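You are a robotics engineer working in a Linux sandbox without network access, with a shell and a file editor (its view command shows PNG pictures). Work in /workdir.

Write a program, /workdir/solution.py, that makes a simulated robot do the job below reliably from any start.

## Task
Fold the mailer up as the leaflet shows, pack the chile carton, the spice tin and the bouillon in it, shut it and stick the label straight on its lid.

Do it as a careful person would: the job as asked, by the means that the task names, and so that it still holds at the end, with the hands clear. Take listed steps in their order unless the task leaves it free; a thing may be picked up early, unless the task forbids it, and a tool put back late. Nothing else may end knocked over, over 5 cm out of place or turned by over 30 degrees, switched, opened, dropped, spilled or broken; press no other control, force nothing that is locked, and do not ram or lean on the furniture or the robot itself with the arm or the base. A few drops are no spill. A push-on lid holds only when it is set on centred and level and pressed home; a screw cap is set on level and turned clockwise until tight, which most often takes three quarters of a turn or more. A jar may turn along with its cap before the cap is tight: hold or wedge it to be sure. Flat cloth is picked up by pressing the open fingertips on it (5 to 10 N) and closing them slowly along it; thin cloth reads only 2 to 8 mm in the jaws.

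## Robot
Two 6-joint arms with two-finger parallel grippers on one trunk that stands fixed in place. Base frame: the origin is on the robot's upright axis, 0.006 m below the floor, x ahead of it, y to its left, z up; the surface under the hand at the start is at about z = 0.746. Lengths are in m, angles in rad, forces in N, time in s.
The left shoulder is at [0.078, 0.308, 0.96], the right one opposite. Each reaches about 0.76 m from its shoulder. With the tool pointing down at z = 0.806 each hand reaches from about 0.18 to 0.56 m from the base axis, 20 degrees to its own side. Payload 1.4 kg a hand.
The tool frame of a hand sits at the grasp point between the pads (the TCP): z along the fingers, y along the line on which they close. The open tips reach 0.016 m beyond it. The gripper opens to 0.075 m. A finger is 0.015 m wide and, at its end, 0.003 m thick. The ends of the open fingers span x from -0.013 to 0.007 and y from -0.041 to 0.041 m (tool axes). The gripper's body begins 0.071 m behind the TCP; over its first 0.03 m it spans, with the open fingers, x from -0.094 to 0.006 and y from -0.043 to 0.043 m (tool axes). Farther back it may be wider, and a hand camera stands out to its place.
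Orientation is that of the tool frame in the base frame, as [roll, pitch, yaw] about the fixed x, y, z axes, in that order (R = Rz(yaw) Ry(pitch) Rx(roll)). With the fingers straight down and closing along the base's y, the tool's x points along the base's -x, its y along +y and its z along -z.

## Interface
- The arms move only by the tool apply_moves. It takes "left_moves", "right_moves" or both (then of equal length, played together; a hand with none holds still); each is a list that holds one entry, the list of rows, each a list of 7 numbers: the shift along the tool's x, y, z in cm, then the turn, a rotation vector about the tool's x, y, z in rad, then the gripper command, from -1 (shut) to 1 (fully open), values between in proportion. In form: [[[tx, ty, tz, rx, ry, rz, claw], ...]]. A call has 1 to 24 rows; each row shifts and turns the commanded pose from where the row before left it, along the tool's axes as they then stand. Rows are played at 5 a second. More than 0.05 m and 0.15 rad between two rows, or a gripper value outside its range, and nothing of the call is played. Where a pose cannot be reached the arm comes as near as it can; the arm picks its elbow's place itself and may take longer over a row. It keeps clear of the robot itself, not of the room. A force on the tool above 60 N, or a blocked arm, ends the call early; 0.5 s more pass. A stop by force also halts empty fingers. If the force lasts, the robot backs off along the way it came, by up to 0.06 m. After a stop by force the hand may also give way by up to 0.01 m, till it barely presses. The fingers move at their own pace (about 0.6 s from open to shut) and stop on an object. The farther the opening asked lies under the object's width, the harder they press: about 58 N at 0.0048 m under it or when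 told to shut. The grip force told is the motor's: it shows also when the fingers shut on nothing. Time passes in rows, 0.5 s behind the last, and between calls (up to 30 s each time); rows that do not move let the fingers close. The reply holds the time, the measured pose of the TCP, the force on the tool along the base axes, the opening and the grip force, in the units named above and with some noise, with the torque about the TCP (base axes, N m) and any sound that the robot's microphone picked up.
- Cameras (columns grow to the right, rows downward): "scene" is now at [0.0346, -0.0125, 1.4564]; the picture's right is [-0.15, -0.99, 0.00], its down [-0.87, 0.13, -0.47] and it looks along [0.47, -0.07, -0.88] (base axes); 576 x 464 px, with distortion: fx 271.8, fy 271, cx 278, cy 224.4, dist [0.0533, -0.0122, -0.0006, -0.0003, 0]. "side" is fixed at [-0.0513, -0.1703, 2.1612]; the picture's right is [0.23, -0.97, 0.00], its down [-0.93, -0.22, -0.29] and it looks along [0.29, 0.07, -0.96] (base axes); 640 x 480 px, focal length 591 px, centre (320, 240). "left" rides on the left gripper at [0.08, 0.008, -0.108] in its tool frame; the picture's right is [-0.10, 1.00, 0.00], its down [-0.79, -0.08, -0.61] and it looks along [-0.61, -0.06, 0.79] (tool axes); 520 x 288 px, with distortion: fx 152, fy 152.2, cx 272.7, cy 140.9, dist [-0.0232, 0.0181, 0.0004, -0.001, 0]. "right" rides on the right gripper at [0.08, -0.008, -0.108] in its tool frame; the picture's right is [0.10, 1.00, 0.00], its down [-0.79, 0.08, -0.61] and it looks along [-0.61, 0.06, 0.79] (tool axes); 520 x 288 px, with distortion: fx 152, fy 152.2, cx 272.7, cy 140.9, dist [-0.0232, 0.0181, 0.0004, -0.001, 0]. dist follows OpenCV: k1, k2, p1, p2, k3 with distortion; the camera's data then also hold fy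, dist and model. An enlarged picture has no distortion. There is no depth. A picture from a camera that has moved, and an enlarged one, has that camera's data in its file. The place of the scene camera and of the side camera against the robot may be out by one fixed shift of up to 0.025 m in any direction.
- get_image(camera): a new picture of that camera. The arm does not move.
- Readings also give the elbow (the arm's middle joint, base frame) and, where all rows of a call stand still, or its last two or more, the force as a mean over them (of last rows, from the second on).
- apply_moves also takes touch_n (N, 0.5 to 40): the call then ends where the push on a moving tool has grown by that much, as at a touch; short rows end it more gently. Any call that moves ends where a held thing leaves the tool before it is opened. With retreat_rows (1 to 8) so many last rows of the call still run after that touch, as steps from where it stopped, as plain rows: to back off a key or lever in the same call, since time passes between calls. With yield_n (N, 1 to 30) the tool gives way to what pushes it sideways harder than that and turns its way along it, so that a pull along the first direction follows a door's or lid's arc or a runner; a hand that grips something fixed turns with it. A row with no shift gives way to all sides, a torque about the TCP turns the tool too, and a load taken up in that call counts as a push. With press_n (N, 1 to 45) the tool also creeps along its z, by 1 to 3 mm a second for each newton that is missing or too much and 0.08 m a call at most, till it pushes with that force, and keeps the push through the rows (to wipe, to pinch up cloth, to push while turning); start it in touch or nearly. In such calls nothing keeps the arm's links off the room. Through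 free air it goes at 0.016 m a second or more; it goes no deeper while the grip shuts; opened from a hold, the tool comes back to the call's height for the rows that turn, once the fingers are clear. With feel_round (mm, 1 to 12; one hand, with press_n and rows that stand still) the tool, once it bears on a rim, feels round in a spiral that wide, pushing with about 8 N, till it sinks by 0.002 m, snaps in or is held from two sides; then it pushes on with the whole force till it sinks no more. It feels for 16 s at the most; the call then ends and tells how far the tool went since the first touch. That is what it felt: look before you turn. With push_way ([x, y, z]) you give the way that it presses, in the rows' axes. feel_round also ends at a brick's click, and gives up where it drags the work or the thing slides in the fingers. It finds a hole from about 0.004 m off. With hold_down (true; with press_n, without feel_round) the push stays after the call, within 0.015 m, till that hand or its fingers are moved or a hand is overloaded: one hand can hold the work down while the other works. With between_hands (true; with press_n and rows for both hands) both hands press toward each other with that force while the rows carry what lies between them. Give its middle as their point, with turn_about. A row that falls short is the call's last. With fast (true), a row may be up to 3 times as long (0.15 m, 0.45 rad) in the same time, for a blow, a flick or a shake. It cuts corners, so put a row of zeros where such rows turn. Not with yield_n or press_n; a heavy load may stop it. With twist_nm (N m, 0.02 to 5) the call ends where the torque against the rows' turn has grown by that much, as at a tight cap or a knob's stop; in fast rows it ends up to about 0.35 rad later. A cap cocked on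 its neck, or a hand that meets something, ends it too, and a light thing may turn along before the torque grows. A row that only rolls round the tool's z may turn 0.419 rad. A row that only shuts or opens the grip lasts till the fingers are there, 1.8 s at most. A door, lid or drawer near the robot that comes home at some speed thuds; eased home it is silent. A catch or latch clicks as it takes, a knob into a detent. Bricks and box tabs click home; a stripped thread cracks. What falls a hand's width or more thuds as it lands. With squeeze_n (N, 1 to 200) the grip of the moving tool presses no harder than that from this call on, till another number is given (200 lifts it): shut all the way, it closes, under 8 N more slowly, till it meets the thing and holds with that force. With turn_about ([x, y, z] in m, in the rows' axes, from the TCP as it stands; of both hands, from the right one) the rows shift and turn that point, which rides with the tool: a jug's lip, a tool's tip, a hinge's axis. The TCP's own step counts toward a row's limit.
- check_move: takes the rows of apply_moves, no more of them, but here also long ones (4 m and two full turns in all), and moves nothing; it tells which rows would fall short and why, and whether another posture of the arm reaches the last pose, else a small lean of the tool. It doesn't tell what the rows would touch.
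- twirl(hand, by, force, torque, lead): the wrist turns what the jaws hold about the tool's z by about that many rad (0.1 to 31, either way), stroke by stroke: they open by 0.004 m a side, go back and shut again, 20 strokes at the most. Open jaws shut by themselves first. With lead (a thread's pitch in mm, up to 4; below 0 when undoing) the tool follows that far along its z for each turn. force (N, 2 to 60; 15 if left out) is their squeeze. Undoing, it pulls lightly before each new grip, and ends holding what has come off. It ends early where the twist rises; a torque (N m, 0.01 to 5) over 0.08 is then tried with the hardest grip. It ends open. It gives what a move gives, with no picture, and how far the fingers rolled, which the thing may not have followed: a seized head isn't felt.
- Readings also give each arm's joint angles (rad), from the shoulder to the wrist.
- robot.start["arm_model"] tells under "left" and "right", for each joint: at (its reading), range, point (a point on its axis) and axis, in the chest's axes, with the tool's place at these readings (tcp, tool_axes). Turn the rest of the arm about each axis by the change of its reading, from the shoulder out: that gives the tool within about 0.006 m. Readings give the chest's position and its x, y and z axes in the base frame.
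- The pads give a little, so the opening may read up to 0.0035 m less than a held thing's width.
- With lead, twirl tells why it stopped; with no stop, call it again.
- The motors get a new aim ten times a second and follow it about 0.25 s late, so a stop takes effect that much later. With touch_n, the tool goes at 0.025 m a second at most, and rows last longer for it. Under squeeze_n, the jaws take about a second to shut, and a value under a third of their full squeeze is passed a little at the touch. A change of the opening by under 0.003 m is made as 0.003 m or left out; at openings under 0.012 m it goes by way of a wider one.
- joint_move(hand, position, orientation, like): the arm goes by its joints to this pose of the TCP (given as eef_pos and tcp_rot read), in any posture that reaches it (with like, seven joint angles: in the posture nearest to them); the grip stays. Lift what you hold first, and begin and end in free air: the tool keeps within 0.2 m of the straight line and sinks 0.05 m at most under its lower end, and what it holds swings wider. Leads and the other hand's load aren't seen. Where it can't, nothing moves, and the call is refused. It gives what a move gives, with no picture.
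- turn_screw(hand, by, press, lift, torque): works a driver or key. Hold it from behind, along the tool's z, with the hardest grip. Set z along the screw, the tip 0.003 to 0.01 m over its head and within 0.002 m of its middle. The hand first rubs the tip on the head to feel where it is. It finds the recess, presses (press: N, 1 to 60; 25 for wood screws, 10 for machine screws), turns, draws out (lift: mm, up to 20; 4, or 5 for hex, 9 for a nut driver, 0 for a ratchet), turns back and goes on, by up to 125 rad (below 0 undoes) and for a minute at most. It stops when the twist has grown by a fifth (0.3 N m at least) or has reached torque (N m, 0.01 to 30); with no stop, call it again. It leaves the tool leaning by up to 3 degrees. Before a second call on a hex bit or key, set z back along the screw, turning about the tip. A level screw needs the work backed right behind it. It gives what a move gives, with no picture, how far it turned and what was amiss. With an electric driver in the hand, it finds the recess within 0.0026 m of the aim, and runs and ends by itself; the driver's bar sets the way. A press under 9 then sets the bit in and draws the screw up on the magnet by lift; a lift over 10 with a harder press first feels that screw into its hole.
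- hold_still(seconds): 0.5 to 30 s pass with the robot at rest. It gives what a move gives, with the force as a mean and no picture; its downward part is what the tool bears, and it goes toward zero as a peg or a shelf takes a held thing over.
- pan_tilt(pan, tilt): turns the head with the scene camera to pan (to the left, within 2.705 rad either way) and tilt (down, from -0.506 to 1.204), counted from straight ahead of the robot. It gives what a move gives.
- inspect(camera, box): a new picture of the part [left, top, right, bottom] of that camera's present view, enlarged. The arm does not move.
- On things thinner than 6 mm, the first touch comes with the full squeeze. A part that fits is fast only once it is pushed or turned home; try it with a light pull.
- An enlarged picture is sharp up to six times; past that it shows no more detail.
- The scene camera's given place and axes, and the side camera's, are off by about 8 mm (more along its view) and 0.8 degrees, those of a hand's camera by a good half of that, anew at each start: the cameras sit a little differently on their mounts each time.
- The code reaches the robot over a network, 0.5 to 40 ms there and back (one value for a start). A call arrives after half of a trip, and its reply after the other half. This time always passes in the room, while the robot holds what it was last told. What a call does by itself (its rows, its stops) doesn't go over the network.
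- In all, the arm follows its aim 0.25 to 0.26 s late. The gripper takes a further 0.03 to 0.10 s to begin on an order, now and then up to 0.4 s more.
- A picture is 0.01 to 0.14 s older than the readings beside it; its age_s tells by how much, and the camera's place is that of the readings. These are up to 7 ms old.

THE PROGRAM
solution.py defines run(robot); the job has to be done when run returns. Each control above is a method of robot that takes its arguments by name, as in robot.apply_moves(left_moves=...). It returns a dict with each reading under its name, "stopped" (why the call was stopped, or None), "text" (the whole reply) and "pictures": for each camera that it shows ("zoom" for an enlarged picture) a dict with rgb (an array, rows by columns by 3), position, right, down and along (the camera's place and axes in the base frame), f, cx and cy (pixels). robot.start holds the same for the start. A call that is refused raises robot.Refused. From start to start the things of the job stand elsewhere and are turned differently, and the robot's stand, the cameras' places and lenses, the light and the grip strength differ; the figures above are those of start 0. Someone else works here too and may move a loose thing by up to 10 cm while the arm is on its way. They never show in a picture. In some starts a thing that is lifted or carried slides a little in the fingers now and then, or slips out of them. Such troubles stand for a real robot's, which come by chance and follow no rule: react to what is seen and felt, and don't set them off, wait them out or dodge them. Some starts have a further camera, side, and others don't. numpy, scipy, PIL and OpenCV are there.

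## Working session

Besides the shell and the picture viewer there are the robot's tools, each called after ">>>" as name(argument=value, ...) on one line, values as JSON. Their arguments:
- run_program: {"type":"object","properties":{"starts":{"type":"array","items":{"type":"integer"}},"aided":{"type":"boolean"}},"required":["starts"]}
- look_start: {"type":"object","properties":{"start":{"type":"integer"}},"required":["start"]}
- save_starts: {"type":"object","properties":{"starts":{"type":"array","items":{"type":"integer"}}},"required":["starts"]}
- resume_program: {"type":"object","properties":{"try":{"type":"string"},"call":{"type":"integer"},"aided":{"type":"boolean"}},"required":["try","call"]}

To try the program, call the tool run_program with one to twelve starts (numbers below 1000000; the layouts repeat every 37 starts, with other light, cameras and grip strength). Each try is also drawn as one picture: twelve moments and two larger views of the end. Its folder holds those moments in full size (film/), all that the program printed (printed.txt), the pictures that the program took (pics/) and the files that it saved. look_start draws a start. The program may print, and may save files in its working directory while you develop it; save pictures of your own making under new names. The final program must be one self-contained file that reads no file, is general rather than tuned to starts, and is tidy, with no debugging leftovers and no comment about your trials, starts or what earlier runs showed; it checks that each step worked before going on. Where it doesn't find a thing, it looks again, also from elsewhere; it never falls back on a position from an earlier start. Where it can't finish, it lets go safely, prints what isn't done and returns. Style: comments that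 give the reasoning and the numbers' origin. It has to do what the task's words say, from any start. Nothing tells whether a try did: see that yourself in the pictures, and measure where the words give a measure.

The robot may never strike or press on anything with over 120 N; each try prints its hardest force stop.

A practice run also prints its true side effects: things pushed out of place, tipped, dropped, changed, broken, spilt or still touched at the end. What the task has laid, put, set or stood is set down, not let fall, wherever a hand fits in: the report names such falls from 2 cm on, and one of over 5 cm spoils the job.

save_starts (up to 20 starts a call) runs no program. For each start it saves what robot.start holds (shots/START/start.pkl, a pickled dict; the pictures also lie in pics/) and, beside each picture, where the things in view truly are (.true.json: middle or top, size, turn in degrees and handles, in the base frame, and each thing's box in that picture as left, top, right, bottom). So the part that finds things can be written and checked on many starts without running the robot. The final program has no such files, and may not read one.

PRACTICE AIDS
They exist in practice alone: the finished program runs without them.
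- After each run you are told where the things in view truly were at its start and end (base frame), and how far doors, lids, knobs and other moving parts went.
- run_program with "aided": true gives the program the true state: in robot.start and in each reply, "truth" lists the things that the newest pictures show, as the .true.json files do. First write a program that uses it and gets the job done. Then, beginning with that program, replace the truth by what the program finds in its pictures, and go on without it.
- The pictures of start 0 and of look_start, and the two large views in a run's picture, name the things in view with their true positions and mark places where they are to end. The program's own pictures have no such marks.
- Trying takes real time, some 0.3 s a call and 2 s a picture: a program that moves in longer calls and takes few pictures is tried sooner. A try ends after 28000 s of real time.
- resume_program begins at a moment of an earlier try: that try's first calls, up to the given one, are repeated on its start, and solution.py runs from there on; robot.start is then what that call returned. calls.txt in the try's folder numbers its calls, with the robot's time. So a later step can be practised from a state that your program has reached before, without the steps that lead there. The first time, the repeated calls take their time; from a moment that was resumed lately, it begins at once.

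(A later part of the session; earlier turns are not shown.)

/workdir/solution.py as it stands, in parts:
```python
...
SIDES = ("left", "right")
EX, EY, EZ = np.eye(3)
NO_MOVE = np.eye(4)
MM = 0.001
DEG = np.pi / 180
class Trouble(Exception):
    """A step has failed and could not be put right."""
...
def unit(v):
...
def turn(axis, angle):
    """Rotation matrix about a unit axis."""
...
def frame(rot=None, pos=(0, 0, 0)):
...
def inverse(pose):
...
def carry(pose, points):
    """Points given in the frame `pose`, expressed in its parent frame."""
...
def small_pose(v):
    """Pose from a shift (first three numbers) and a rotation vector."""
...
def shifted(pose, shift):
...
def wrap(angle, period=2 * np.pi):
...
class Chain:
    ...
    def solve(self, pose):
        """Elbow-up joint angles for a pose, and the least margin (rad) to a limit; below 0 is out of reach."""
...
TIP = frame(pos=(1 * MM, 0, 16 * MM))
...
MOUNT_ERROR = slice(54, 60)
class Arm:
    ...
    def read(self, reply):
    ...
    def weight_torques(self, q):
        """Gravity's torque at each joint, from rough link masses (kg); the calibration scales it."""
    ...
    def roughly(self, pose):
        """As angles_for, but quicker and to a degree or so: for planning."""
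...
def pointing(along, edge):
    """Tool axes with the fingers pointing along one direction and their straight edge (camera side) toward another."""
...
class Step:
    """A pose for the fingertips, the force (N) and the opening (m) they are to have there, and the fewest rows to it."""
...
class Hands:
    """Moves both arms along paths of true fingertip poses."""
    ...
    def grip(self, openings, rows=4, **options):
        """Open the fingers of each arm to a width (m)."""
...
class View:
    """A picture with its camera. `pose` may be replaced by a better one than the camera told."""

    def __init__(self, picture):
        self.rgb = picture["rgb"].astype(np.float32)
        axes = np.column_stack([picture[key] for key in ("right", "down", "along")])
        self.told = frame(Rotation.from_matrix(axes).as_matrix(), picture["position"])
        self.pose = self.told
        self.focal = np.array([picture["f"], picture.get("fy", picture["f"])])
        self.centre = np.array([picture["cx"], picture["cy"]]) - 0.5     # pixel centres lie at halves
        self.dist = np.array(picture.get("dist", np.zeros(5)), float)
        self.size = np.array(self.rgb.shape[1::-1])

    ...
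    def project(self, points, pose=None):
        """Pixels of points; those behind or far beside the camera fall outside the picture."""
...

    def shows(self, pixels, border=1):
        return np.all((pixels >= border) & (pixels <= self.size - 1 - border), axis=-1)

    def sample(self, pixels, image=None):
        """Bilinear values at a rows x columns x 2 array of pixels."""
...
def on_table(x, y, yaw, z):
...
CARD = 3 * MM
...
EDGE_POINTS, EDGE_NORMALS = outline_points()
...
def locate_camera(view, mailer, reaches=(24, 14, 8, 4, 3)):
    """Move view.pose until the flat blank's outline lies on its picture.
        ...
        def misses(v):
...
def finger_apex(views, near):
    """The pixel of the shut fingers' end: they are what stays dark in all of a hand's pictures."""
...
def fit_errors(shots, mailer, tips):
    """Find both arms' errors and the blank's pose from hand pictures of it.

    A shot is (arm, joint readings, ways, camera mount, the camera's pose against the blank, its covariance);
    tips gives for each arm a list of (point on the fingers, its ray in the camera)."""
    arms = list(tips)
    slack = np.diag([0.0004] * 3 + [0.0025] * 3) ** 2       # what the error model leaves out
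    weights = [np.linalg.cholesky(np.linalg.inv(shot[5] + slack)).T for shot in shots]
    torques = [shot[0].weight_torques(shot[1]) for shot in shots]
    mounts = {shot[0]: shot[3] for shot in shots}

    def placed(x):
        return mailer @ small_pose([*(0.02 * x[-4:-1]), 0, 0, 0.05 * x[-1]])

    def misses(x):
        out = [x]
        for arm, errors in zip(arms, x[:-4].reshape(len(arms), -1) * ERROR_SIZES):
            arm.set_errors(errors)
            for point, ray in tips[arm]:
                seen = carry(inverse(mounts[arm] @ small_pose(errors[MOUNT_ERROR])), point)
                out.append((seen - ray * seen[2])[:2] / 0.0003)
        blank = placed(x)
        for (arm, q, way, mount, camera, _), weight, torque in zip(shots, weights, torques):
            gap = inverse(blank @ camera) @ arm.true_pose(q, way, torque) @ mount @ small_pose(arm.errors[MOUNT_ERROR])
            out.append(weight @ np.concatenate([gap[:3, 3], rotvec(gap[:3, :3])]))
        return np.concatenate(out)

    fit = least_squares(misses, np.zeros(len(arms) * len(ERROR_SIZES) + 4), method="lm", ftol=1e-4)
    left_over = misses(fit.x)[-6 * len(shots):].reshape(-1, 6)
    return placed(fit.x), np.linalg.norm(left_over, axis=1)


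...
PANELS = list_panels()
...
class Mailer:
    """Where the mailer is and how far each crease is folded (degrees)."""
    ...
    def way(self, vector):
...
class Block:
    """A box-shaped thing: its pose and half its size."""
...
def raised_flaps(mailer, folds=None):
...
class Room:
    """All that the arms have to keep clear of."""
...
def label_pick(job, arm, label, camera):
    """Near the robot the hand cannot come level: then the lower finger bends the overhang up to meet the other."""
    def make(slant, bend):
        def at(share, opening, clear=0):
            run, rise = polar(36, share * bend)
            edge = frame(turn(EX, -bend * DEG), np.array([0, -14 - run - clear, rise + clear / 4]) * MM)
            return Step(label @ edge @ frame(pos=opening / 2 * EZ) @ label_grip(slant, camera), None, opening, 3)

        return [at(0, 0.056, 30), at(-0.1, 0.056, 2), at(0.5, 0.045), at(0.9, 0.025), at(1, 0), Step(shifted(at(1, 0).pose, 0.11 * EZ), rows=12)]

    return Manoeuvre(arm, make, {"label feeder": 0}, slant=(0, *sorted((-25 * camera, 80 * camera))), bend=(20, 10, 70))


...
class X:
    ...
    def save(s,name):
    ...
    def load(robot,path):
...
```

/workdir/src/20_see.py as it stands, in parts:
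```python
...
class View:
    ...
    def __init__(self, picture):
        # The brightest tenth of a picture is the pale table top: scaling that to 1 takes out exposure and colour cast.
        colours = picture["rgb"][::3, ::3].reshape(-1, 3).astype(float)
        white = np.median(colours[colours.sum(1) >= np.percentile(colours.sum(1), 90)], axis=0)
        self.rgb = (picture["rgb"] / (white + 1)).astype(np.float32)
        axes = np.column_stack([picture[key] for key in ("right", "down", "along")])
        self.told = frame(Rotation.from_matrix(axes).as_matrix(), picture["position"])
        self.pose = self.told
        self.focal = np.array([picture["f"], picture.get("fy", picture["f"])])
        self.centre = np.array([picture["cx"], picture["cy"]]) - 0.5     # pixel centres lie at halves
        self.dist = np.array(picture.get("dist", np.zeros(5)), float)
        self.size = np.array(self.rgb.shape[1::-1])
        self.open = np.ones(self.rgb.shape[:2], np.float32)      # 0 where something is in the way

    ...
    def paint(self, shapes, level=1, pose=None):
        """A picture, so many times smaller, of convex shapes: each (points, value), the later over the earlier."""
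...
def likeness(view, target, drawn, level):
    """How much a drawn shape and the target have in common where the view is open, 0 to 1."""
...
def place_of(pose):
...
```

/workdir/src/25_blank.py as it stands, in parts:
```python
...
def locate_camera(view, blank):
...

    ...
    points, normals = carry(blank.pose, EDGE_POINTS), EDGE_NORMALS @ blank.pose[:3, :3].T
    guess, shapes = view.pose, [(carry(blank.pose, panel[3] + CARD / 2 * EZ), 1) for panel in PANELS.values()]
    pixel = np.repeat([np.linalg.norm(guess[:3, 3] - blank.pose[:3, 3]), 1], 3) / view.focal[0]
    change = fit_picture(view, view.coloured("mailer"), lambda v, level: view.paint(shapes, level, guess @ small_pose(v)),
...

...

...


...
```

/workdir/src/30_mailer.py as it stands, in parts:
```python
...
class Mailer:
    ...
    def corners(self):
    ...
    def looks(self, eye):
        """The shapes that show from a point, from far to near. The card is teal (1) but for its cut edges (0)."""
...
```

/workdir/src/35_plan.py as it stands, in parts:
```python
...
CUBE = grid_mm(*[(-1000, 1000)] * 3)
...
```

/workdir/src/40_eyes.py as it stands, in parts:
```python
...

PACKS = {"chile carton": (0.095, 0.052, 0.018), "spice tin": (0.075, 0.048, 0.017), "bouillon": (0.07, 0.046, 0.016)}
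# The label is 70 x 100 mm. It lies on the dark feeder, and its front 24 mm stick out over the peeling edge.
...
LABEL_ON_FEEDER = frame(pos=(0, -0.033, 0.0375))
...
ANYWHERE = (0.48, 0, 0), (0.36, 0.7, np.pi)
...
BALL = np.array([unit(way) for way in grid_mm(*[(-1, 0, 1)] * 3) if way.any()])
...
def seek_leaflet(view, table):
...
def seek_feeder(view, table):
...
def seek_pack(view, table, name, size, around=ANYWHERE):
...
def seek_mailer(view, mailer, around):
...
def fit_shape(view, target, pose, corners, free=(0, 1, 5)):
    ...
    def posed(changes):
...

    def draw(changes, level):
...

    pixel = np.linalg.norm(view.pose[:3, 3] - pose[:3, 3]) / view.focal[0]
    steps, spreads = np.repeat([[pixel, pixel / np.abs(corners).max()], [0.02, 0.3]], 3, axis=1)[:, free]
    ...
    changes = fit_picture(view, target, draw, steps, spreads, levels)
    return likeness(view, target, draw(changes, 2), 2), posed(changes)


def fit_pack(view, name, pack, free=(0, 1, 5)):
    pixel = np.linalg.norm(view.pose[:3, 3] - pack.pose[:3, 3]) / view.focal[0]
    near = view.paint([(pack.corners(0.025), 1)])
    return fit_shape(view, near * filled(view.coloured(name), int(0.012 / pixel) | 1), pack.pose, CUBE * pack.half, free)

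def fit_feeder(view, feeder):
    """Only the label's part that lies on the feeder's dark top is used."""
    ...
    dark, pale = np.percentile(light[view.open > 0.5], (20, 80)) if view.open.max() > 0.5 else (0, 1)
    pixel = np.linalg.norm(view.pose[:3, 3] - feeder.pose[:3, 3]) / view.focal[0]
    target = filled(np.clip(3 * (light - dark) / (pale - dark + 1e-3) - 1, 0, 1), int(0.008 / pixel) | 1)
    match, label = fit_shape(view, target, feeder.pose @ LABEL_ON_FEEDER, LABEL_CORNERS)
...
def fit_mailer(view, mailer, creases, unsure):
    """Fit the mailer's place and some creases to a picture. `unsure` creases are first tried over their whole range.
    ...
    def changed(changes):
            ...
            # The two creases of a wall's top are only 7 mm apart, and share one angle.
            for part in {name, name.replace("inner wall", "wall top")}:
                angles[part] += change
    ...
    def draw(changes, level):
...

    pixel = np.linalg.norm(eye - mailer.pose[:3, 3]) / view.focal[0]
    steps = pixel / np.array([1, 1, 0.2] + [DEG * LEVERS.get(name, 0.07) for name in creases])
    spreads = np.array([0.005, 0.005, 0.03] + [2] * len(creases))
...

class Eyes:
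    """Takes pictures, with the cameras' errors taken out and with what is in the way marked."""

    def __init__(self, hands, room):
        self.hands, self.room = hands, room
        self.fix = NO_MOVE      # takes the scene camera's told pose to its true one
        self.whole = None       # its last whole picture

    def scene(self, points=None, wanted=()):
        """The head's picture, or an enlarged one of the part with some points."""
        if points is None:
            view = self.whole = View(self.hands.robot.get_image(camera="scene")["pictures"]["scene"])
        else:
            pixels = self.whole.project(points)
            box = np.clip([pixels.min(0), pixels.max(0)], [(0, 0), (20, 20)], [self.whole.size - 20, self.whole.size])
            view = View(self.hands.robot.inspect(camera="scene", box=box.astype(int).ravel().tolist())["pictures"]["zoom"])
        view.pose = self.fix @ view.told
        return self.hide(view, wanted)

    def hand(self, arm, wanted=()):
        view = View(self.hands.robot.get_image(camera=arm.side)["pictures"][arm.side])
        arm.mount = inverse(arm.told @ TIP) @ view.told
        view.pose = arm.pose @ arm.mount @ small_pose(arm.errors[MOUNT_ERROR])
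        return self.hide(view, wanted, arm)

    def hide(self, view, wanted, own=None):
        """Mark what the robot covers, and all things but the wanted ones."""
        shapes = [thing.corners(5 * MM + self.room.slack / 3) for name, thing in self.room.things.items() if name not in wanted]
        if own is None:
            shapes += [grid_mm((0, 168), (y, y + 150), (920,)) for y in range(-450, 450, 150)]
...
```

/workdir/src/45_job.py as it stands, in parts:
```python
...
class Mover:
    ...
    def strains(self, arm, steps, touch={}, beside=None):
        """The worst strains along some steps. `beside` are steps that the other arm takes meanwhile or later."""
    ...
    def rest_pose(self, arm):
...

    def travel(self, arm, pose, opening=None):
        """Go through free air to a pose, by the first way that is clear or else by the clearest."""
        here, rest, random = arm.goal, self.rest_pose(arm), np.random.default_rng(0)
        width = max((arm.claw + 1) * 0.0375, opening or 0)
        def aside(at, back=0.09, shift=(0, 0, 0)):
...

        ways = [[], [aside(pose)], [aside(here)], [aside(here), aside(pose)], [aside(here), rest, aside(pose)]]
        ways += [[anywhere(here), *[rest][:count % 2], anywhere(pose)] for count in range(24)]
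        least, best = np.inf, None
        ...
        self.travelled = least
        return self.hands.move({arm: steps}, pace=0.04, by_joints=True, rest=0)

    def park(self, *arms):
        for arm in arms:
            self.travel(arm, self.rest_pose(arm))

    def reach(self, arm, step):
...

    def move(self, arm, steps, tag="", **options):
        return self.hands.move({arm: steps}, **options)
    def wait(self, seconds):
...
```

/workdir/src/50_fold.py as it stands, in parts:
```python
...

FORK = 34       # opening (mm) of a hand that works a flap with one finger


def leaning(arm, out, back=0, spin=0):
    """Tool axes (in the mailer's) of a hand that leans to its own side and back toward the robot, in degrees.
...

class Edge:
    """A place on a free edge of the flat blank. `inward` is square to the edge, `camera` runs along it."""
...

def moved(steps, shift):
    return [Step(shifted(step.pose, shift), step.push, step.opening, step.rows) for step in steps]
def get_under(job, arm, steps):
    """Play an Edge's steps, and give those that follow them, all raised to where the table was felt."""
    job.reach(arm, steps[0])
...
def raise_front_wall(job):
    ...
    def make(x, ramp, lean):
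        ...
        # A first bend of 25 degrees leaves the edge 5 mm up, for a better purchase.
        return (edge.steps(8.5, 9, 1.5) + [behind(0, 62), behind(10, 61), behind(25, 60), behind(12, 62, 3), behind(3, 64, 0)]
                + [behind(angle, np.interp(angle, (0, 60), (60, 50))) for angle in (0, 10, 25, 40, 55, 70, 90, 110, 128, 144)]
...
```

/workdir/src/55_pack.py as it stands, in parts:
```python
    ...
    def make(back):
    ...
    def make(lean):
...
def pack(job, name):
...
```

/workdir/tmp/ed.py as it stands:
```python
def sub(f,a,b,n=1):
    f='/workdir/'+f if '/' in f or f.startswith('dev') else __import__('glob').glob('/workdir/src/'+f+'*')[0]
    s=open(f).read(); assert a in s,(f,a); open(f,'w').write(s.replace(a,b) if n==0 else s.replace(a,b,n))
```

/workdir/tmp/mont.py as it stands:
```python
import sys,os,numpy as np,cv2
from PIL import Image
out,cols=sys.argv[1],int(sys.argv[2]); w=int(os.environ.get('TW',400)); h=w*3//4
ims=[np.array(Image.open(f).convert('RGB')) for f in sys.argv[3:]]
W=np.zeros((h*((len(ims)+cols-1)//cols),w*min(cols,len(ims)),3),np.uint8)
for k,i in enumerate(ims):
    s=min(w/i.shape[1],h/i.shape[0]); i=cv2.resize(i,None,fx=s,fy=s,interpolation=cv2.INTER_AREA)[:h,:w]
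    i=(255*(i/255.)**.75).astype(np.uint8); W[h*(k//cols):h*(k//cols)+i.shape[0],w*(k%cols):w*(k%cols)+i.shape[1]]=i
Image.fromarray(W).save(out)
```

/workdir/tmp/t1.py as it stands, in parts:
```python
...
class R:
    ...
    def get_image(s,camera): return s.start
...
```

```bash
cd /workdir && python3 - <<'E'
exec(open('tmp/ed.py').read())
import re,glob
s=open('src/40_eyes.py').read(); a=s.index('class Eyes:'); b=s.index('    def hide(self')
s=s[:a]+'''class Eyes:
    """Takes pictures, with the cameras' errors taken out and with what is in the way marked."""

    def __init__(self, hands, room):
        self.hands, self.room = hands, room
        self.fix = NO_MOVE      # takes the scene camera's told pose to its true one
        self.whole = {}         # each camera's first whole picture

    def camera_pose(self, arm):
        return arm.pose @ arm.mount @ small_pose(arm.errors[MOUNT_ERROR]) if arm else self.fix @ self.whole["scene"].told

    def view(self, arm=None, points=None, wanted=()):
        """A picture from a hand or else the head; with points, an enlarged one of the part that holds them."""
        camera = arm.side if arm else "scene"
        whole = self.whole.get(camera)
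        if points is None:
            picture = self.hands.robot.get_image(camera=camera)["pictures"][camera]
        else:
            pixels = whole.project(points, self.camera_pose(arm))
            box = np.clip([pixels.min(0), pixels.max(0)], [(0, 0), (20, 20)], [whole.size - 20, whole.size])
            picture = self.hands.robot.inspect(camera=camera, box=box.astype(int).ravel().tolist())["pictures"]["zoom"]
        view = View(picture, whole and whole.white)
        self.whole.setdefault(camera, view)
        if arm and not whole:
            arm.mount = inverse(arm.told @ TIP) @ view.told
        view.pose = self.camera_pose(arm)
        return self.hide(view, wanted, arm)

'''+s[b:]
open('src/40_eyes.py','w').write(s)
sub('20','''    def __init__(self, picture):
''','''    def __init__(self, picture, white=None):
''')
sub('20','''        white = np.median(colours[colours.sum(1) >= np.percentile(colours.sum(1), 90)], axis=0)
        self.rgb = (picture["rgb"] / (white + 1)).astype(np.float32)
''','''        self.white = np.median(colours[colours.sum(1) >= np.percentile(colours.sum(1), 90)], axis=0) if white is None else white
        self.rgb = (picture["rgb"] / (self.white + 1)).astype(np.float32)
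''')
sub('20','''    def shows(self''','''    def pixel_size(self, pose):
        return np.linalg.norm(self.pose[:3, 3] - pose[:3, 3]) / self.focal[0]

    def shows(self''')
sub('40','pixel = np.linalg.norm(view.pose[:3, 3] - pose[:3, 3]) / view.focal[0]','pixel = view.pixel_size(pose)')
sub('40','''    pixel = np.linalg.norm(view.pose[:3, 3] - pack.pose[:3, 3]) / view.focal[0]
''','')
sub('40','int(0.012 / pixel)','int(0.012 / view.pixel_size(pack.pose))')
sub('40','''    pixel = np.linalg.norm(view.pose[:3, 3] - feeder.pose[:3, 3]) / view.focal[0]
''','')
sub('40','int(0.008 / pixel)','int(0.008 / view.pixel_size(feeder.pose))')
sub('40','''    pixel = np.linalg.norm(eye - mailer.pose[:3, 3]) / view.focal[0]
    steps = pixel /''','    steps = view.pixel_size(mailer.pose) /')
sub('40','''    return likeness(view, target, draw(changes, 2), 2), posed(changes)
''','''    return likeness(view, target, draw(changes, 2), 2), posed(changes)


def share_shown(view, thing):
    return view.sample(view.project(carry(thing.pose, np.vstack([CUBE, BALL]) * thing.half))[None], view.open).mean()
''')
sub('25','np.repeat([np.linalg.norm(guess[:3, 3] - blank.pose[:3, 3]), 1], 3) / view.focal[0]','np.repeat([view.pixel_size(blank.pose), 1 / view.focal[0]], 3)')
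# drop the tags and dev calls from the steps
for f in glob.glob('src/[5-6]*.py'):
    s=open(f).read(); s=re.sub(r'(job\.move\(.*?), f?"[a-z {}]+"',r'\1',s); s=re.sub(r' *job\.x\..*\n','',s); open(f,'w').write(s)
sub('45','def move(self, arm, steps, tag="", **options)','def move(self, arm, steps, **options)')
E
git init -q . 2>/dev/null; mv src/45_job.py src/45_move.py
cat > src/47_job.py <<'E'
# ---------------------------------------------- keeping track of the things

ROUGH_TABLE = 0.742     # from the robot's description, to about 0.01 m; the calibration measures it


class Job(Mover):
    """Moves the arms, and keeps up what is known of the mailer and of the things around it."""

    def __init__(self, robot):
        super().__init__(Hands(robot), Room(Mailer(frame(pos=ROUGH_TABLE * EZ)), ROUGH_TABLE))
        self.eyes = Eyes(self.hands, self.room)
        self.covered = set()        # creases that no longer show

    def lookouts(self):
        """Cameras to look with (None is the head's): as they stand, and then with each hand somewhere else."""
        yield from (None, self.left, self.right)
        for shift in ((0.02, 0.2, 0), (0.14, -0.04, 0), (-0.02, -0.1, 0.03)):
            for arm in (self.left, self.right):
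                self.travel(arm, shifted(self.rest_pose(arm), np.multiply(shift, (1, arm.sign, 1))))
                yield from (None, arm)

    def recheck(self, name, camera=None, thing=None):
        """Look closely where a thing is thought to be, and tell whether it is there."""
        thing = thing or self.room.things[name]
        view = self.eyes.view(camera, thing.corners(0.03), [name])
        if name in PACKS:
            shown, (match, pose) = share_shown(view, thing), fit_pack(view, name, thing)
        else:
            shown, (match, pose) = share_shown(view, Block(thing.pose @ LABEL_ON_FEEDER, (0.07, 0.1, 0))), fit_feeder(view, thing)
        if shown > 0.6 and match > 0.75:
            self.room.things[name] = Block(pose, 2 * thing.half)
            return True
        return False

    def find(self, name):
        """Find a pack or the feeder, wherever it is."""
        if name in self.room.things and self.recheck(name):
            return
        for camera in self.lookouts():
            view = self.eyes.view(camera, wanted=[name])
            score, thing = seek_pack(view, self.room.table, name, PACKS[name]) if name in PACKS else seek_feeder(view, self.room.table)
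            if score > 0.5 and self.recheck(name, camera, thing):
                return
        raise Trouble(f"the {name} is not to be seen")

    def find_leaflet(self):
        """It only has to be kept clear of: if it does not show, it is not where the hands work."""
        view = self.eyes.view(wanted=["leaflet"])
        view.open *= 1 - cv2.dilate(view.paint(self.mailer.looks(view.pose[:3, 3])), np.ones((9, 9)))
        score, leaflet = seek_leaflet(view, self.room.table)
        if score > 0.42:
            self.room.things["leaflet"] = leaflet

    def look(self, expected={}):
        """Measure the mailer's place and creases. `expected` are the angles of those that were just worked."""
        mailer = self.mailer
        mailer.angles |= expected
        standing = {flap.name for flap in raised_flaps(mailer)} | set(expected)
        creases = [name for name in PANELS if name in standing - self.covered and "wall top" not in name]
        for _ in range(3):
            view = self.eyes.view(points=(mailer.corners()[:, None] + 0.03 * BALL).reshape(-1, 3))
            match, seen = fit_mailer(view, mailer, creases, [name for name in creases if name in expected])
            if match > 0.85:
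                mailer.pose, mailer.angles = seen.pose, seen.angles
                return
            mailer.pose = seek_mailer(self.eyes.view(), mailer, (place_of(mailer.pose), (0.15, 0.15, 60 * DEG)))[1]
        raise Trouble("the mailer does not look as it should")


def survey(job):
    """Find everything roughly, with the hands out of the view."""
    job.hands.move({arm: Step(job.rest_pose(arm), opening=0) for arm in (job.left, job.right)}, pace=0.04, by_joints=True)
    job.hands.robot.pan_tilt(pan=0, tilt=1.05)
    job.wait(1)
    for camera in job.lookouts():
        score, job.mailer.pose = seek_mailer(job.eyes.view(camera), job.mailer, ANYWHERE)
        if score > 0.65:
            break
    else:
        raise Trouble("the flat mailer is not to be seen")
    job.find_leaflet()
    job.find("label feeder")
    job.park(job.left, job.right)


def viewing_poses(job, arm, count):
    """Poses of a hand, as varied as those it will work in, from which its camera sees much of the blank's outline."""
    random, poses = np.random.default_rng(1), []
    outline, view = carry(job.mailer.pose, EDGE_POINTS), job.eyes.view(arm)
    for _ in range(4000):
        along = np.multiply(random.uniform((-0.5, -0.4, -1), (0.8, 1, -1)), (1, arm.sign, 1))
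        at = random.uniform((0.27, -0.24, 0.065), (0.54, 0.03, 0.13)) * (1, arm.sign, 1) + job.mailer.pose[:3, 3] * (0, 0.6, 1)
        pose = frame(pointing(along, turn(EZ, arm.sign * random.uniform(-1.2, 2.4)) @ -EX), at)
        shown = view.shows(view.project(outline, pose @ arm.mount), 10) & (np.linalg.norm(outline - at, axis=1) < 0.32)
        if shown.sum() > 130 and sum(job.strains(arm, [Step(pose)]).values()) == 0:
            poses.append(pose)
        if len(poses) == count:
            break
    return poses


def photograph_blank(job, arm):
    """Shots of the blank for fit_errors, and where the fingers' end shows in them."""
    poses, shots, views, correction = viewing_poses(job, arm, 18), [], [], NO_MOVE
    while poses:
        job.travel(arm, poses.pop(np.argmin([np.abs(arm.roughly(pose)[0] - arm.aim).max() for pose in poses])), rest=2)
        view = job.eyes.view(arm)
        view.pose = view.told @ correction
        views.append(view)
        spread = locate_camera(view, job.mailer)
        if spread is not None:
            correction = inverse(view.told) @ view.pose
            shots.append((arm, arm.q, arm.way, inverse(job.mailer.pose) @ view.pose, spread))
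    job.park(arm)
    if len(shots) < 10:
        raise Trouble(f"the {arm.side} camera does not show the flat mailer clearly")
    corner = np.array([5.5, 0, -0.5]) * MM      # the fingers' foremost point as the camera sees them
    return shots, (corner, view.ray(finger_apex(views, view.project(corner, arm.mount))))


def calibrate(job):
    """The fingertips are up to 20 mm from where they are read, and the card's edge is 3 mm high. So the flat blank serves
    as a pattern to measure the errors of both arms and of the head's camera."""
    mailer, arms = job.mailer, (job.left, job.right)
    job.look()
    before = mailer.corners()
    taken = {arm: photograph_blank(job, arm) for arm in arms}
    job.look()
    if np.abs(mailer.corners() - before).max() > 2 * MM:
        raise Trouble("the mailer was moved while it served as a pattern")
    mailer.pose = fit_errors([shot for arm in arms for shot in taken[arm][0]], mailer.pose, {arm: taken[arm][1] for arm in arms})
    for arm in arms:
        arm.goal = arm.true_pose(arm.aim, arm.way)
    view = job.eyes.view(points=(before[:, None] + 0.02 * BALL).reshape(-1, 3))
    if locate_camera(view, mailer) is None:
        raise Trouble("the head's camera does not show the flat mailer clearly")
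    job.eyes.fix = view.pose @ inverse(job.eyes.whole["scene"].told)
    job.room.table, job.room.slack = mailer.pose[2, 3] - CARD / 2, 0
    job.room.things.clear()
    job.find_leaflet()
    for name in ("label feeder", *PACKS):
        job.find(name)
    job.park(*arms)


E
cat > src/48_slide.py <<'E'
# ------------------------------------------- bringing the blank within reach

FORK = 34       # opening (mm) of a hand that works the card with one finger


class Edge:
    """A place on a free edge of the flat blank. `inward` is square to the edge, `camera` runs along it."""

    def __init__(self, mailer, at, inward, camera):
        self.mailer, self.at, self.inward, self.camera = mailer, np.append(at, 0), unit(inward), unit(camera)
        self.pad = -np.sign(np.cross(-EZ, self.camera) @ self.inward) * FORK / 2      # the outer finger's tool y

    def axes(self, ramp, lean=0):
        return (turn(np.cross(-EZ, self.inward), ramp * DEG) @ turn(np.cross(EZ, self.camera), lean * DEG)
                @ pointing(-EZ, self.camera))

    def step(self, inset, rise, push=(0, 0), ramp=12, lean=0, rows=3, folds=None):
        """The outer finger's tip so far in from the edge and so high, pushing inward and upward."""
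        pose = self.mailer.hand(self.at + inset * self.inward + rise * EZ, self.axes(ramp, lean), (0, self.pad, 0))
        return Step(pose, self.mailer.way(push[0] * self.inward + push[1] * EZ), FORK * MM, rows, folds)


# Opposite places on the outline (mm): the side walls' ends, the ears', the wings', and front wall and tuck flap.
OPPOSITES = [((-x, y), (x, y)) for x, y in ((234.7, 0), (162.5, 92), (162.5, -92), (146, 210))] + [
    ((x, -129.4), (x, 316.9)) for x in (-50, 50)]
BLANK_MIDDLE = frame(pos=(0, 0.065, 0))


def slide_path(start, end, bulge):
    """Poses for the blank, 25 mm or 6 degrees apart: it turns about its middle, which goes along a bow."""
    a, b = place_of(start @ BLANK_MIDDLE), place_of(end @ BLANK_MIDDLE)
    change = np.append((b - a)[:2], wrap(b[2] - a[2]))
    count = int(max((np.linalg.norm(change[:2]) + np.linalg.norm(bulge)) / 0.025, abs(change[2]) / 0.1)) + 2
    return [on_table(*(a + t * change + 4 * t * (1 - t) * np.append(bulge, 0)), start[2, 3]) @ inverse(BLANK_MIDDLE)
            for t in np.linspace(0, 1, count)]


def slide_grip(job, path):
    """The way to take the blank that can follow a path farthest: for each arm, an Edge at each pose that it gets to."""
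    def follow(arm, at, opposite, camera):
        inward, edges = np.append(np.subtract(opposite, at), 0), []
        for pose in path:
            edges.append(Edge(Mailer(pose), at, inward, camera * np.cross(EZ, inward)))
            if sum(job.strains(arm, [edges[-1].step(-3, 0)], beside=[Step(far_off)]).values()) > 4:
                return edges[:-1]
        return edges

    far_off, grips = frame(pointing(EZ, EX), (0, 0, 2)), []
    for pair in OPPOSITES:
        for places in (pair, pair[::-1]):
            left, right = (max((follow(arm, *ends, camera) for camera in (1, -1)), key=len)
                           for arm, ends in ((job.left, places), (job.right, places[::-1])))
            apart = [job.strains(job.left, [a.step(0, 0)], beside=[b.step(0, 0)])["arm"] < 4 for a, b in zip(left, right)]
            count = (apart + [False]).index(False)
            grips.append({job.left: left[:count], job.right: right[:count]})
    return max(grips, key=lambda grip: len(grip[job.left]))


def slide_blank(job, grip):
    """Fingertips on its face only slip. So each hand lays one against an edge, lifts that a little and so draws it along."""
    light = (4, 0.5)
    for arm, edges in grip.items():
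        job.reach(arm, edges[0].step(-8, 30))
    job.hands.move({arm: [first.step(-5, 8), first.step(-4, -2), first.step(0, -2, (light[0], -1)), first.step(0, 0, light, rows=2),
                          first.step(0, 7, light, rows=5)] for arm, (first, *_) in grip.items()}, rest=0)
    job.hands.move({arm: [edge.step(0, 7, light, rows=1) for edge in edges[1:]] for arm, edges in grip.items()}, pace=0.01)
    job.hands.move({arm: [last.step(0, 2, (2, 0)), last.step(-5, 3), last.step(-12, 40)] for arm, (*_, last) in grip.items()}, rest=0)
    job.mailer.pose = grip[job.left][-1].mailer.pose
    job.park(*grip)
    job.look()


E
python3 - <<'E'
exec(open('/workdir/tmp/ed.py').read())
s=open('/workdir/src/50_fold.py').read()
s=s.replace('FORK = 34       # opening (mm) of a hand that works a flap with one finger\n\n\n','')
a=s.index('class Edge:'); b=s.index('def moved(')
s=s[:a]+'''def prising(edge, force, lift, load):
    """The tip is blunt and cannot wedge under flat card. So it lifts the edge by friction and eases it down:
    the crease's own friction then keeps the edge a good mm off the table, which is enough for the tip."""
    return [edge.step(-6, 30), edge.step(-3, 8), edge.step(-2.5, -2), edge.step(0, -2, (force, -1)),
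            edge.step(0, 0, (force, 0.5), rows=2), edge.step(lift ** 2 / 200, lift, (force, load), rows=6),
            edge.step(0, 0.4 * lift, (force / 2, 0.5), rows=5), edge.step(-1, 0.35 * lift, rows=4),
            edge.step(-4, 0.3 * lift, rows=2), edge.step(-2.5, -2), edge.step(0, -2, (0.75 * force, -1))]


'''+s[b:]
s=s.replace('edge.steps(','prising(edge, ').replace("Play an Edge's steps","Play the prising steps")
open('/workdir/src/50_fold.py','w').write(s)
sub('45','def travel(self, arm, pose, opening=None):','def travel(self, arm, pose, opening=None, rest=0):')
sub('45','here, rest, random =','here, home, random =')
sub('45','[aside(here), rest, aside(pose)]','[aside(here), home, aside(pose)]')
sub('45','*[rest][:count % 2]','*[home][:count % 2]')
sub('45','by_joints=True, rest=0)','by_joints=True, rest=rest)')
sub('45','''            self.travel(arm, self.rest_pose(arm))''','''            if not np.allclose(arm.goal, self.rest_pose(arm)):
                self.travel(arm, self.rest_pose(arm))''')
sub('25','''(arm, joint readings, ways, camera mount, the camera's pose''','''(arm, joint readings, ways, the camera's pose''')
sub('25','a list of (point on the fingers, its ray in the camera)','a point on the fingers and its ray in the camera')
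sub('25','shot[5] + slack','shot[4] + slack')
sub('25','''    mounts = {shot[0]: shot[3] for shot in shots}
''','')
sub('25','''            for point, ray in tips[arm]:
                seen = carry(inverse(mounts[arm] @ small_pose(errors[MOUNT_ERROR])), point)
                out.append((seen - ray * seen[2])[:2] / 0.0003)
''','''            seen = carry(inverse(arm.mount @ small_pose(errors[MOUNT_ERROR])), tips[arm][0])
            out.append((seen - tips[arm][1] * seen[2])[:2] / 0.0003)
''')
sub('25','(arm, q, way, mount, camera, _)','(arm, q, way, camera, _)')
sub('25','torque) @ mount @','torque) @ arm.mount @')
sub('25','''    left_over = misses(fit.x)[-6 * len(shots):].reshape(-1, 6)
    return placed(fit.x), np.linalg.norm(left_over, axis=1)
''','''    left_over = np.linalg.norm(misses(fit.x)[-6 * len(shots):].reshape(-1, 6), axis=1)
    if left_over.max() > 7:     # far beyond chance: that picture was misread
        return fit_errors([shot for shot, miss in zip(shots, left_over) if miss < left_over.max()], mailer, tips)
    return placed(fit.x)
''')
s=open('/workdir/src/55_pack.py').read(); s=s.replace('PACKS = {','OLD_PACKS = {'); open('/workdir/src/55_pack.py','w').write(s)
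E
cat > dev.py <<'E'
# ---------------------------------------------------------------- dev helpers
import pickle, os, time, sys, io, traceback
from PIL import Image
cv2.setNumThreads(1)
np.set_printoptions(precision=4, suppress=True, linewidth=170)
class D:
    job=None; T0=None; M0=None; k=0; out=None; truth={}; seen={}; dry=False; use_truth=False; looks=0; keep=True; t0=time.process_time()
def say(*a,loud=False):
    t=' '.join(' '.join(str(x) for x in a).split())
    if D.dry or loud: print(t)
    if not D.dry:
        D.out=D.out or open('log.txt','w'); D.out.write(t+'\n'); D.out.flush()
def extra(r): return [l for l in r['text'].split('\n') if l and not l.startswith(('time:','left_','right_','chest ','head pan','stops so far')) and 'joints allow' not in l]
class Rec:
    def __init__(s, robot, n=0):
        s.r = robot; s.start = robot.start; s.Refused = robot.Refused; s.n = n; s.last = robot.start; s.note(s.start)
    def note(s,r):
        if 'time' in r: s.time=r['time']
        for t in r.get('truth',()): D.truth[t['name']]=t|{'n':s.n}
    def __getattr__(s, name):
        def f(**k):
            try: r = getattr(s.r, name)(**k)
            except s.Refused as e: say('!! refused',s.n,name,e); raise
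            if name=='check_move': return r
            s.n += 1; s.last = r; s.note(r); e=extra(r)
            if e and name not in ('get_image','inspect','pan_tilt'): say('!!',s.n,where(),*e)
            return r
        return f
def where():
    f=sys._getframe(1)
    while f and ('job' not in f.f_locals or f.f_code.co_name[0]=='<'): f=f.f_back
    return f.f_code.co_name if f else ''
SHORT={'front wall':'F','back wall':'B','lid':'lid','tuck flap':'tuck'}
for _s in SIDES:
    for _a,_b in (('front ear','fe'),('back ear','be'),('outer wall','o'),('wall top','t'),('inner wall','i'),('lid wing','w')): SHORT[_s+' '+_a]=_s[0].upper()+_b
def read_pose(r,s): return frame(Rotation.from_euler('xyz',r[s+'_tcp_rot']).as_matrix(), r[s+'_eef_pos'])
def ints(v,k=1): return ','.join(str(int(round(x*k))) for x in v)
def changed(k,v):
    if isinstance(v,str) and D.seen.get(k)==v or not isinstance(v,str) and abs(D.seen.get(k,0)-v)<(1 if abs(v)<4 else 2.5): return False
    D.seen[k]=v; return True
def tru():
    t=D.truth; out=[]
    for n in ('mailer',*PACKS,'label','label feeder'):
        if n in t:
            m=t[n]; M=f"{n.split()[-1][:3].upper()}{ints(m['centre'],1000)}/{m['yaw']:.0f}/{m['tilt']}"
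            if changed(n,M): out.append(M)
    return ' '.join(out+[f"{b}{t['mailer '+a]['now']:.{int(abs(t['mailer '+a]['now'])<4)}f}" for a,b in SHORT.items() if 'mailer '+a in t and changed(b,t['mailer '+a]['now'])])
def TM():
    t=D.truth; c=np.array(t['mailer']['centre']); a=[t['mailer']['yaw']*DEG]
    for n,o in (('right outer wall',0),('left outer wall',np.pi),('back wall',-np.pi/2),('front wall',np.pi/2)):
        if t.get('mailer '+n,{}).get('n')==t['mailer']['n']: d=t['mailer '+n]['pivot']-c; a.append(a[0]+wrap(np.arctan2(d[1],d[0])+o-a[0]))
    return frame(turn(EZ,np.mean(a)),c)
def true_pose(n):
    t=D.truth[n]; return D.M0@inverse(D.T0)@(TM() if n=='mailer' else frame(turn(EZ,t['yaw']*DEG),t['centre']))
def show(tag,arms):
    j=D.job; M=j.mailer.pose; f=lambda T:carry(inverse(M),T[:3,3])*1000; r=j.hands.robot
    say(r.n,tag,*[f"{a.side[0]}{ints(f(a.goal))} e{ints(f(a.pose)-f(a.goal))} f{ints(a.force@M[:3,:3])}"+(f" w{a.width*1000:.1f}/{r.last[a.side+'_grip_force']:.0f}" if a.width>.001 and r.last.get(a.side+'_grip_force',0)>1.5 else '') for a in arms],'|',tru())
def save_pic(rgb,name=None):
    im=np.ascontiguousarray(rgb); n=D.job.hands.robot.n; cv2.putText(im,str(n),(5,25),0,.8,(255,255,0),2); D.k+=1; Image.fromarray(im).save(name or f's{D.k:02d}.png')
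def snap(arm=None,at=(0,20,30),w=260):
    j=D.job; v=j.eyes.view(arm,None if arm and w==260 else carry(j.mailer.pose,np.array(at)*MM)+w*MM*BALL); save_pic(np.uint8(np.clip(v.rgb*220,0,255)))
def hook(owner,name):
    def deco(f):
        old=getattr(owner,name) if owner else globals()[name]; g=lambda *a,**k:f(old,*a,**k)
        setattr(owner,name,g) if owner else globals().__setitem__(name,g)
    return deco
@hook(Hands,'move')
def _(old,s,paths,**k):
    st=old(s,paths,**k)
    if not D.dry and (st or not k.get('by_joints')): show(where(),paths)
    elif not D.dry and (t:=tru()): say(s.robot.n,where(),'travel |',t)
    return st
@hook(Hands,'grip')
def _(old,s,o,**k):
    st=old(s,o,**k)
    if not D.dry: show(where()+' grip',o)
    return st
@hook(Mover,'plan')
def _(old,s,m,beside=None):
    t=time.process_time(); c=old(s,m,beside)
    if m.free and c>8: say('plan',m.arm.side[0],m.make.__qualname__.replace('.<locals>.make',''),' '.join(f'{k}={v:.2g}' if abs(v)<1 else f'{k}={v:.0f}' for k,v in m.settings.items()),'|',*[f'{SHORT.get(k,k)}:{v:.0f}' for k,v in s.strains(m.arm,m.steps(),m.touch,beside).items() if v>1],f'({time.process_time()-t:.0f}s)')
    return c
@hook(Mover,'travel')
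def _(old,s,arm,*a,**k):
    st=old(s,arm,*a,**k)
    if s.travelled>8: say('travel strain',where(),arm.side[0],round(s.travelled))
    return st
@hook(Job,'recheck')
def _(old,s,name,camera=None,*a,**k):
    ok=old(s,name,camera,*a,**k); e=''
    if ok and name in D.truth and D.M0 is not None: T=s.room.things[name].pose; G=inverse(true_pose(name))@T; e=f'err {ints(G[:3,3],1000)}/{wrap(place_of(G)[2]/DEG,180):.0f}'
    if not D.dry: say(s.hands.robot.n,'recheck',name,camera and camera.side,ok,f'{D.match:.2f}',e)
    return ok
@hook(None,'likeness')
def _(old,*a): D.match=old(*a); return D.match
@hook(None,'seek_leaflet')
def _(old,*a): r=old(*a); say('leaflet',f'{r[0]:.2f}',ints(r[1].pose[:3,3],1000)); return r
@hook(None,'fit_errors')
def _(old,shots,*a):
    M=old(shots,*a); say('calibrated on',len(shots),'shots')
    if 'mailer' in D.truth: D.M0,D.T0=M,TM(); say('gauge',ints(place_of(inverse(D.T0)@M)*(1000,1000,1/DEG)),round((M-D.T0)[2,3]*1000))
    return M
@hook(None,'fit_mailer')
def _(old,view,mailer,creases,unsure):
    t=time.process_time(); match,seen=old(view,mailer,creases,unsure); n=D.job.hands.robot.n; e=[]; true=None
    if D.M0 is not None and D.job.room.slack==0 and D.truth['mailer']['n']==n:
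        true=Mailer(true_pose('mailer'),{k:D.truth['mailer '+k]['now'] for k in SHORT if 'mailer '+k in D.truth}); g=place_of(inverse(true.pose)@seen.pose)*(1000,1000,1/DEG)
        if np.abs(g*(1,1,3)).max()>1.5: e.append(f'{g[0]:.1f},{g[1]:.1f}/{g[2]:.1f}')
        tot=lambda m,k:m.angles[k]+m.angles[k.replace('inner wall','wall top')]*('inner' in k)
        e+=[f'{SHORT[k]}{tot(true,k):.0f}{tot(seen,k)-tot(true,k):+.0f}' for k in creases if abs(tot(seen,k)-tot(true,k))>(2 if 'wall' in k else 4)]
    if e or match<.93: say(n,'look',f'{match:.2f}',*e)
    if true is None: say(n,'seen',f'{match:.2f}',ints(place_of(seen.pose)*(1000,1000,1/DEG)),*[f'{SHORT[k]}{seen.angles[k]:.0f}' for k in creases if changed('s'+k,seen.angles[k])])
    if D.keep:
        d=dict(view.__dict__); d['rgb']=cv2.imencode('.png',np.uint8(np.round(view.rgb*(view.white+1))))[1]; d['open']=cv2.imencode('.png',np.uint8(view.open*255))[1]
        pickle.dump((d,mailer.__dict__,creases,unsure,true and true.__dict__),open(f'look{n:03d}.pkl','wb'))
    if D.use_truth and true:
        for k in SIDES: true.angles[k+' wall top']=true.angles[k+' inner wall']=(true.angles[k+' wall top']+true.angles[k+' inner wall'])/2
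        return 1,true
    return match,seen
class _P(pickle.Pickler):
    def persistent_id(s,o):
        if isinstance(o,Rec): return 'robot'
        if isinstance(o,type) and globals().get(o.__name__) is o and o is not Rotation: return o.__name__
def checkpoint(name):
    j=D.job; r=j.hands.robot
    for v in j.eyes.whole.values(): v.rgb=v.open=None
    if not D.dry: _P(open(name+'.pkl','wb')).dump((j,r.n,D.M0,D.T0,D.truth))
    say(f'== {name} call {r.n} t{r.time:.0f} cpu{time.process_time()-D.t0:.0f}')
def begin(robot,path=None):
    r=Rec(robot)
    if not path: D.job=Job(r); return D.job
    u=pickle.Unpickler(open('/workdir/runs/'+path+'.pkl','rb')); u.persistent_load=lambda k:r if k=='robot' else globals()[k]
    D.job,r.n,D.M0,D.T0,t=u.load(); D.truth=t|D.truth; return D.job
def phases(job,*fs):
    try:
        for f in fs: f(job); checkpoint(f.__name__)
    except Exception: say(traceback.format_exc()[-700:])
    try: snap()
    except Exception: pass
    print(' '*3000)
E
cat > mk <<'E'
#!/bin/bash
cat src/[0-9]*.py dev.py "$@" > solution.py && python3 -c "import ast;ast.parse(open('solution.py').read())"; rm -f tmp/a.png tmp/b.png
E
cat > exp/h1.py <<'E'
LAGS=[]
@hook(None,'locate_camera')
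def _(old,view,m):
    r=old(view,m); j=D.job
    for a in (j.left,j.right):
        if np.linalg.norm(a.told[:3,3]-view.told[:3,3])<.15: LAGS.append((a.side,a.way,a.chain.solve(a.command)[0]-a.q,a.weight_torques(a.q),r is not None))
    pickle.dump(LAGS,open('lags.pkl','wb')); return r
def slide(job):
    for k in range(3):
        path=slide_path(job.mailer.pose,on_table(.42,.03,-90*DEG,job.mailer.pose[2,3]),(0,0)); g=slide_grip(job,path); say(len(path),len(g[job.left]),[e[0].at for e in g.values() if e])
        if len(g[job.left])<2: break
        slide_blank(job,g)
        if len(g[job.left])==len(path): break
def run(robot): phases(begin(robot),survey,calibrate,slide)
E
./mk exp/h1.py; cat > .gitignore <<'E'
runs
shots
pics
start0
*.png
*.pkl
E
git add -A >/dev/null 2>&1; git commit -qm "perception" 2>&1 | head -3; df -h /workdir | tail -1
```

```text
bash: line 921: git: command not found
/dev/vda        252G  1.9G   80G   3% /
```

>>> run_program(starts=[27], aided=true)

```text
start 27: the program ran to its end; ended at 146 s after 107 calls; force stops 0; side effects: none; picture: runs/053_start27/film.png
truly, at the start (base frame, m): mailer middle [0.272, 0.034, 0.74], turned -79.0 degrees; chile carton middle [0.382, 0.287, 0.747], turned -136.0 degrees; mailer inside top [0.276, 0.035, 0.741], turned -79.0 degrees; spice tin middle [0.254, 0.35, 0.747], turned -120.0 degrees; bouillon middle [0.306, -0.375, 0.746], turned 141.0 degrees; label middle [0.497, -0.35, 0.813], turned -113.0 degrees; mailer left back ear middle [0.343, 0.18, 0.74], turned to 0.0 degrees (shut 90.0, open 0.0); mailer back wall middle [0.369, 0.053, 0.74], turned to -0.0 degrees (shut 90.0, open 0.0); mailer left outer wall middle [0.247, 0.167, 0.74], turned to 0.0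 degrees (shut 90.0, open 0.0); mailer right wall top middle [0.304, -0.133, 0.74], turned to 0.0 degrees (shut 90.0, open 0.0); mailer right inner wall middle [0.31, -0.166, 0.74], turned to 0.0 degrees (shut 90.0, open 0.0); mailer right outer wall middle [0.297, -0.098, 0.74], turned to 0.0 degrees (shut 90.0, open 0.0); mailer left wall top middle [0.241, 0.201, 0.74], turned to 0.0 degrees (shut 90.0, open 0.0); mailer right front ear middle [0.201, -0.111, 0.74], turned to -0.0 degrees (shut 90.0, open 0.0); mailer left lid wing middle [0.443, 0.184, 0.74], turned to 0.0 degrees (shut 90.0, open 0.0); mailer left inner wall middle [0.234, 0.235, 0.74], turned to 0.0 degrees (shut 90.0, open 0.0)
truly, at the end (base frame, m): mailer middle [0.427, 0.02, 0.74], turned -91.0 degrees; chile carton middle [0.484, 0.31, 0.747], turned -65.0 degrees; mailer inside top [0.431, 0.02, 0.741], turned -91.0 degrees; spice tin middle [0.254, 0.35, 0.747], turned -120.0 degrees; bouillon middle [0.306, -0.375, 0.746], turned 141.0 degrees; label middle [0.497, -0.35, 0.813], turned -113.0 degrees; mailer left inner wall middle [0.432, 0.224, 0.74], turned to -0.0 degrees (shut 90.0, open 0.0); mailer left wall top middle [0.431, 0.19, 0.74], turned to 0.0 degrees (shut 90.0, open 0.0); mailer left front ear middle [0.333, 0.152, 0.74], turned to 0.0 degrees (shut 90.0, open 0.0); label feeder middle [0.527, -0.363, 0.776], turned -113.0 degrees; mailer right inner wall middle [0.422, -0.184, 0.74], turned to 0.0 degrees (shut 90.0, open 0.0); mailer left outer wall middle [0.43, 0.155, 0.74], turned to 0.0 degrees (shut 90.0, open 0.0); mailer right wall top middle [0.423, -0.15, 0.74], turned to 0.0 degrees (shut 90.0, open 0.0); mailer right front ear middle [0.327, -0.108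, 0.74], turned to 0.0 degrees (shut 90.0, open 0.0); mailer right outer wall middle [0.424, -0.115, 0.74], turned to -0.0 degrees (shut 90.0, open 0.0); mailer left back ear middle [0.527, 0.148, 0.74], turned to 1.3 degrees (shut 90.0, open 0.0)
truly, parts that move: mailer left back ear turns from 90 (shut) to 0 (open) degrees: 0 at the start, 0 to 8.4 on the way, 1.3 at the end; mailer back wall turns from 90 (shut) to 0 (open) degrees: -0 at the start, -0 to -0 on the way, -0 at the end; mailer left outer wall turns from 90 (shut) to 0 (open) degrees: 0 at the start, 0 to 0 on the way, 0 at the end; mailer right wall top turns from 90 (shut) to 0 (open) degrees: 0 at the start, 0 to 0 on the way, 0 at the end; mailer right inner wall turns from 90 (shut) to 0 (open) degrees: 0 at the start, 0 to 0 on the way, 0 at the end; mailer right outer wall turns from 90 (shut) to 0 (open) degrees: 0 at the start, 0 to 0 on the way, -0 at the end; mailer left wall top turns from 90 (shut) to 0 (open) degrees: 0 at the start, 0 to 0 on the way, 0 at the end; mailer right front ear turns from 90 (shut) to 0 (open) degrees: -0 at the start, -0 to -0 on the way, 0 at the end
```

```bash
cd /workdir && cat > last <<'E'
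#!/bin/bash
# ./last [start]: the newest run's log (of that start), snaps montaged into tmp/a.png
d=$(ls -d runs/*start${1:-*} | tail -1); echo $d; cut -c1-${W:-170} $d/log.txt; rm -f tmp/a.png
ls $d/s[0-9]*.png >/dev/null 2>&1 && python3 tmp/mont.py tmp/a.png ${C:-3} $d/s[0-9]*.png
E
./last | head -60
```

```text
runs/053_start27
1 survey travel | MAI272,34,740/-79/0 CAR382,287,747/-136/0 TIN254,350,747/-120/0 BOU306,-375,746/141/0 LAB497,-350,813/-113/0 FEE527,-363,776/-113/0
leaflet 0.69 827,-334,852
7 recheck label feeder None True 0.98
== survey call 7 t5 cpu2
8 seen 0.98 267,23,-80
86 seen 0.98 267,23,-80
calibrated on 36 shots
gauge -9,-5,1 1
leaflet 0.69 837,-291,850
90 recheck label feeder None True 0.99 err 0,4,0/-0
92 recheck chile carton None True 0.99 err 0,-1,1/0
94 recheck spice tin None True 0.96 err 0,-2,0/-0
96 recheck bouillon None True 0.96 err -2,1,1/-0
== calibrate call 98 t125 cpu10
8 8 [array([-162.5, 92. , 0. ]), array([162.5, 92. , 0. ])]
101 slide_blank l-146,92,11 e1,2,-1 f-4,0,-2 w34.2/2 r146,92,11 e-1,-1,-4 f4,1,-1 w33.9/2 | MAI272,35,740/-80/0 Lbe5 Rbe1.7
102 slide_blank l-80,270,11 e3,5,3 f-5,-4,0 w34.2/2 r206,208,11 e-5,3,3 f3,-7,0 | MAI428,21,740/-91/0 CAR484,310,747/-65/0 Lbe8 Rbe7
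103 slide_blank l-91,272,44 e3,0,-3 f1,1,-1 r217,206,44 e-1,0,-3 f0,0,-1 | MAI427,20,740/-91/0 Lbe1.3 Rbe0.1
== slide call 106 t146 cpu10
```

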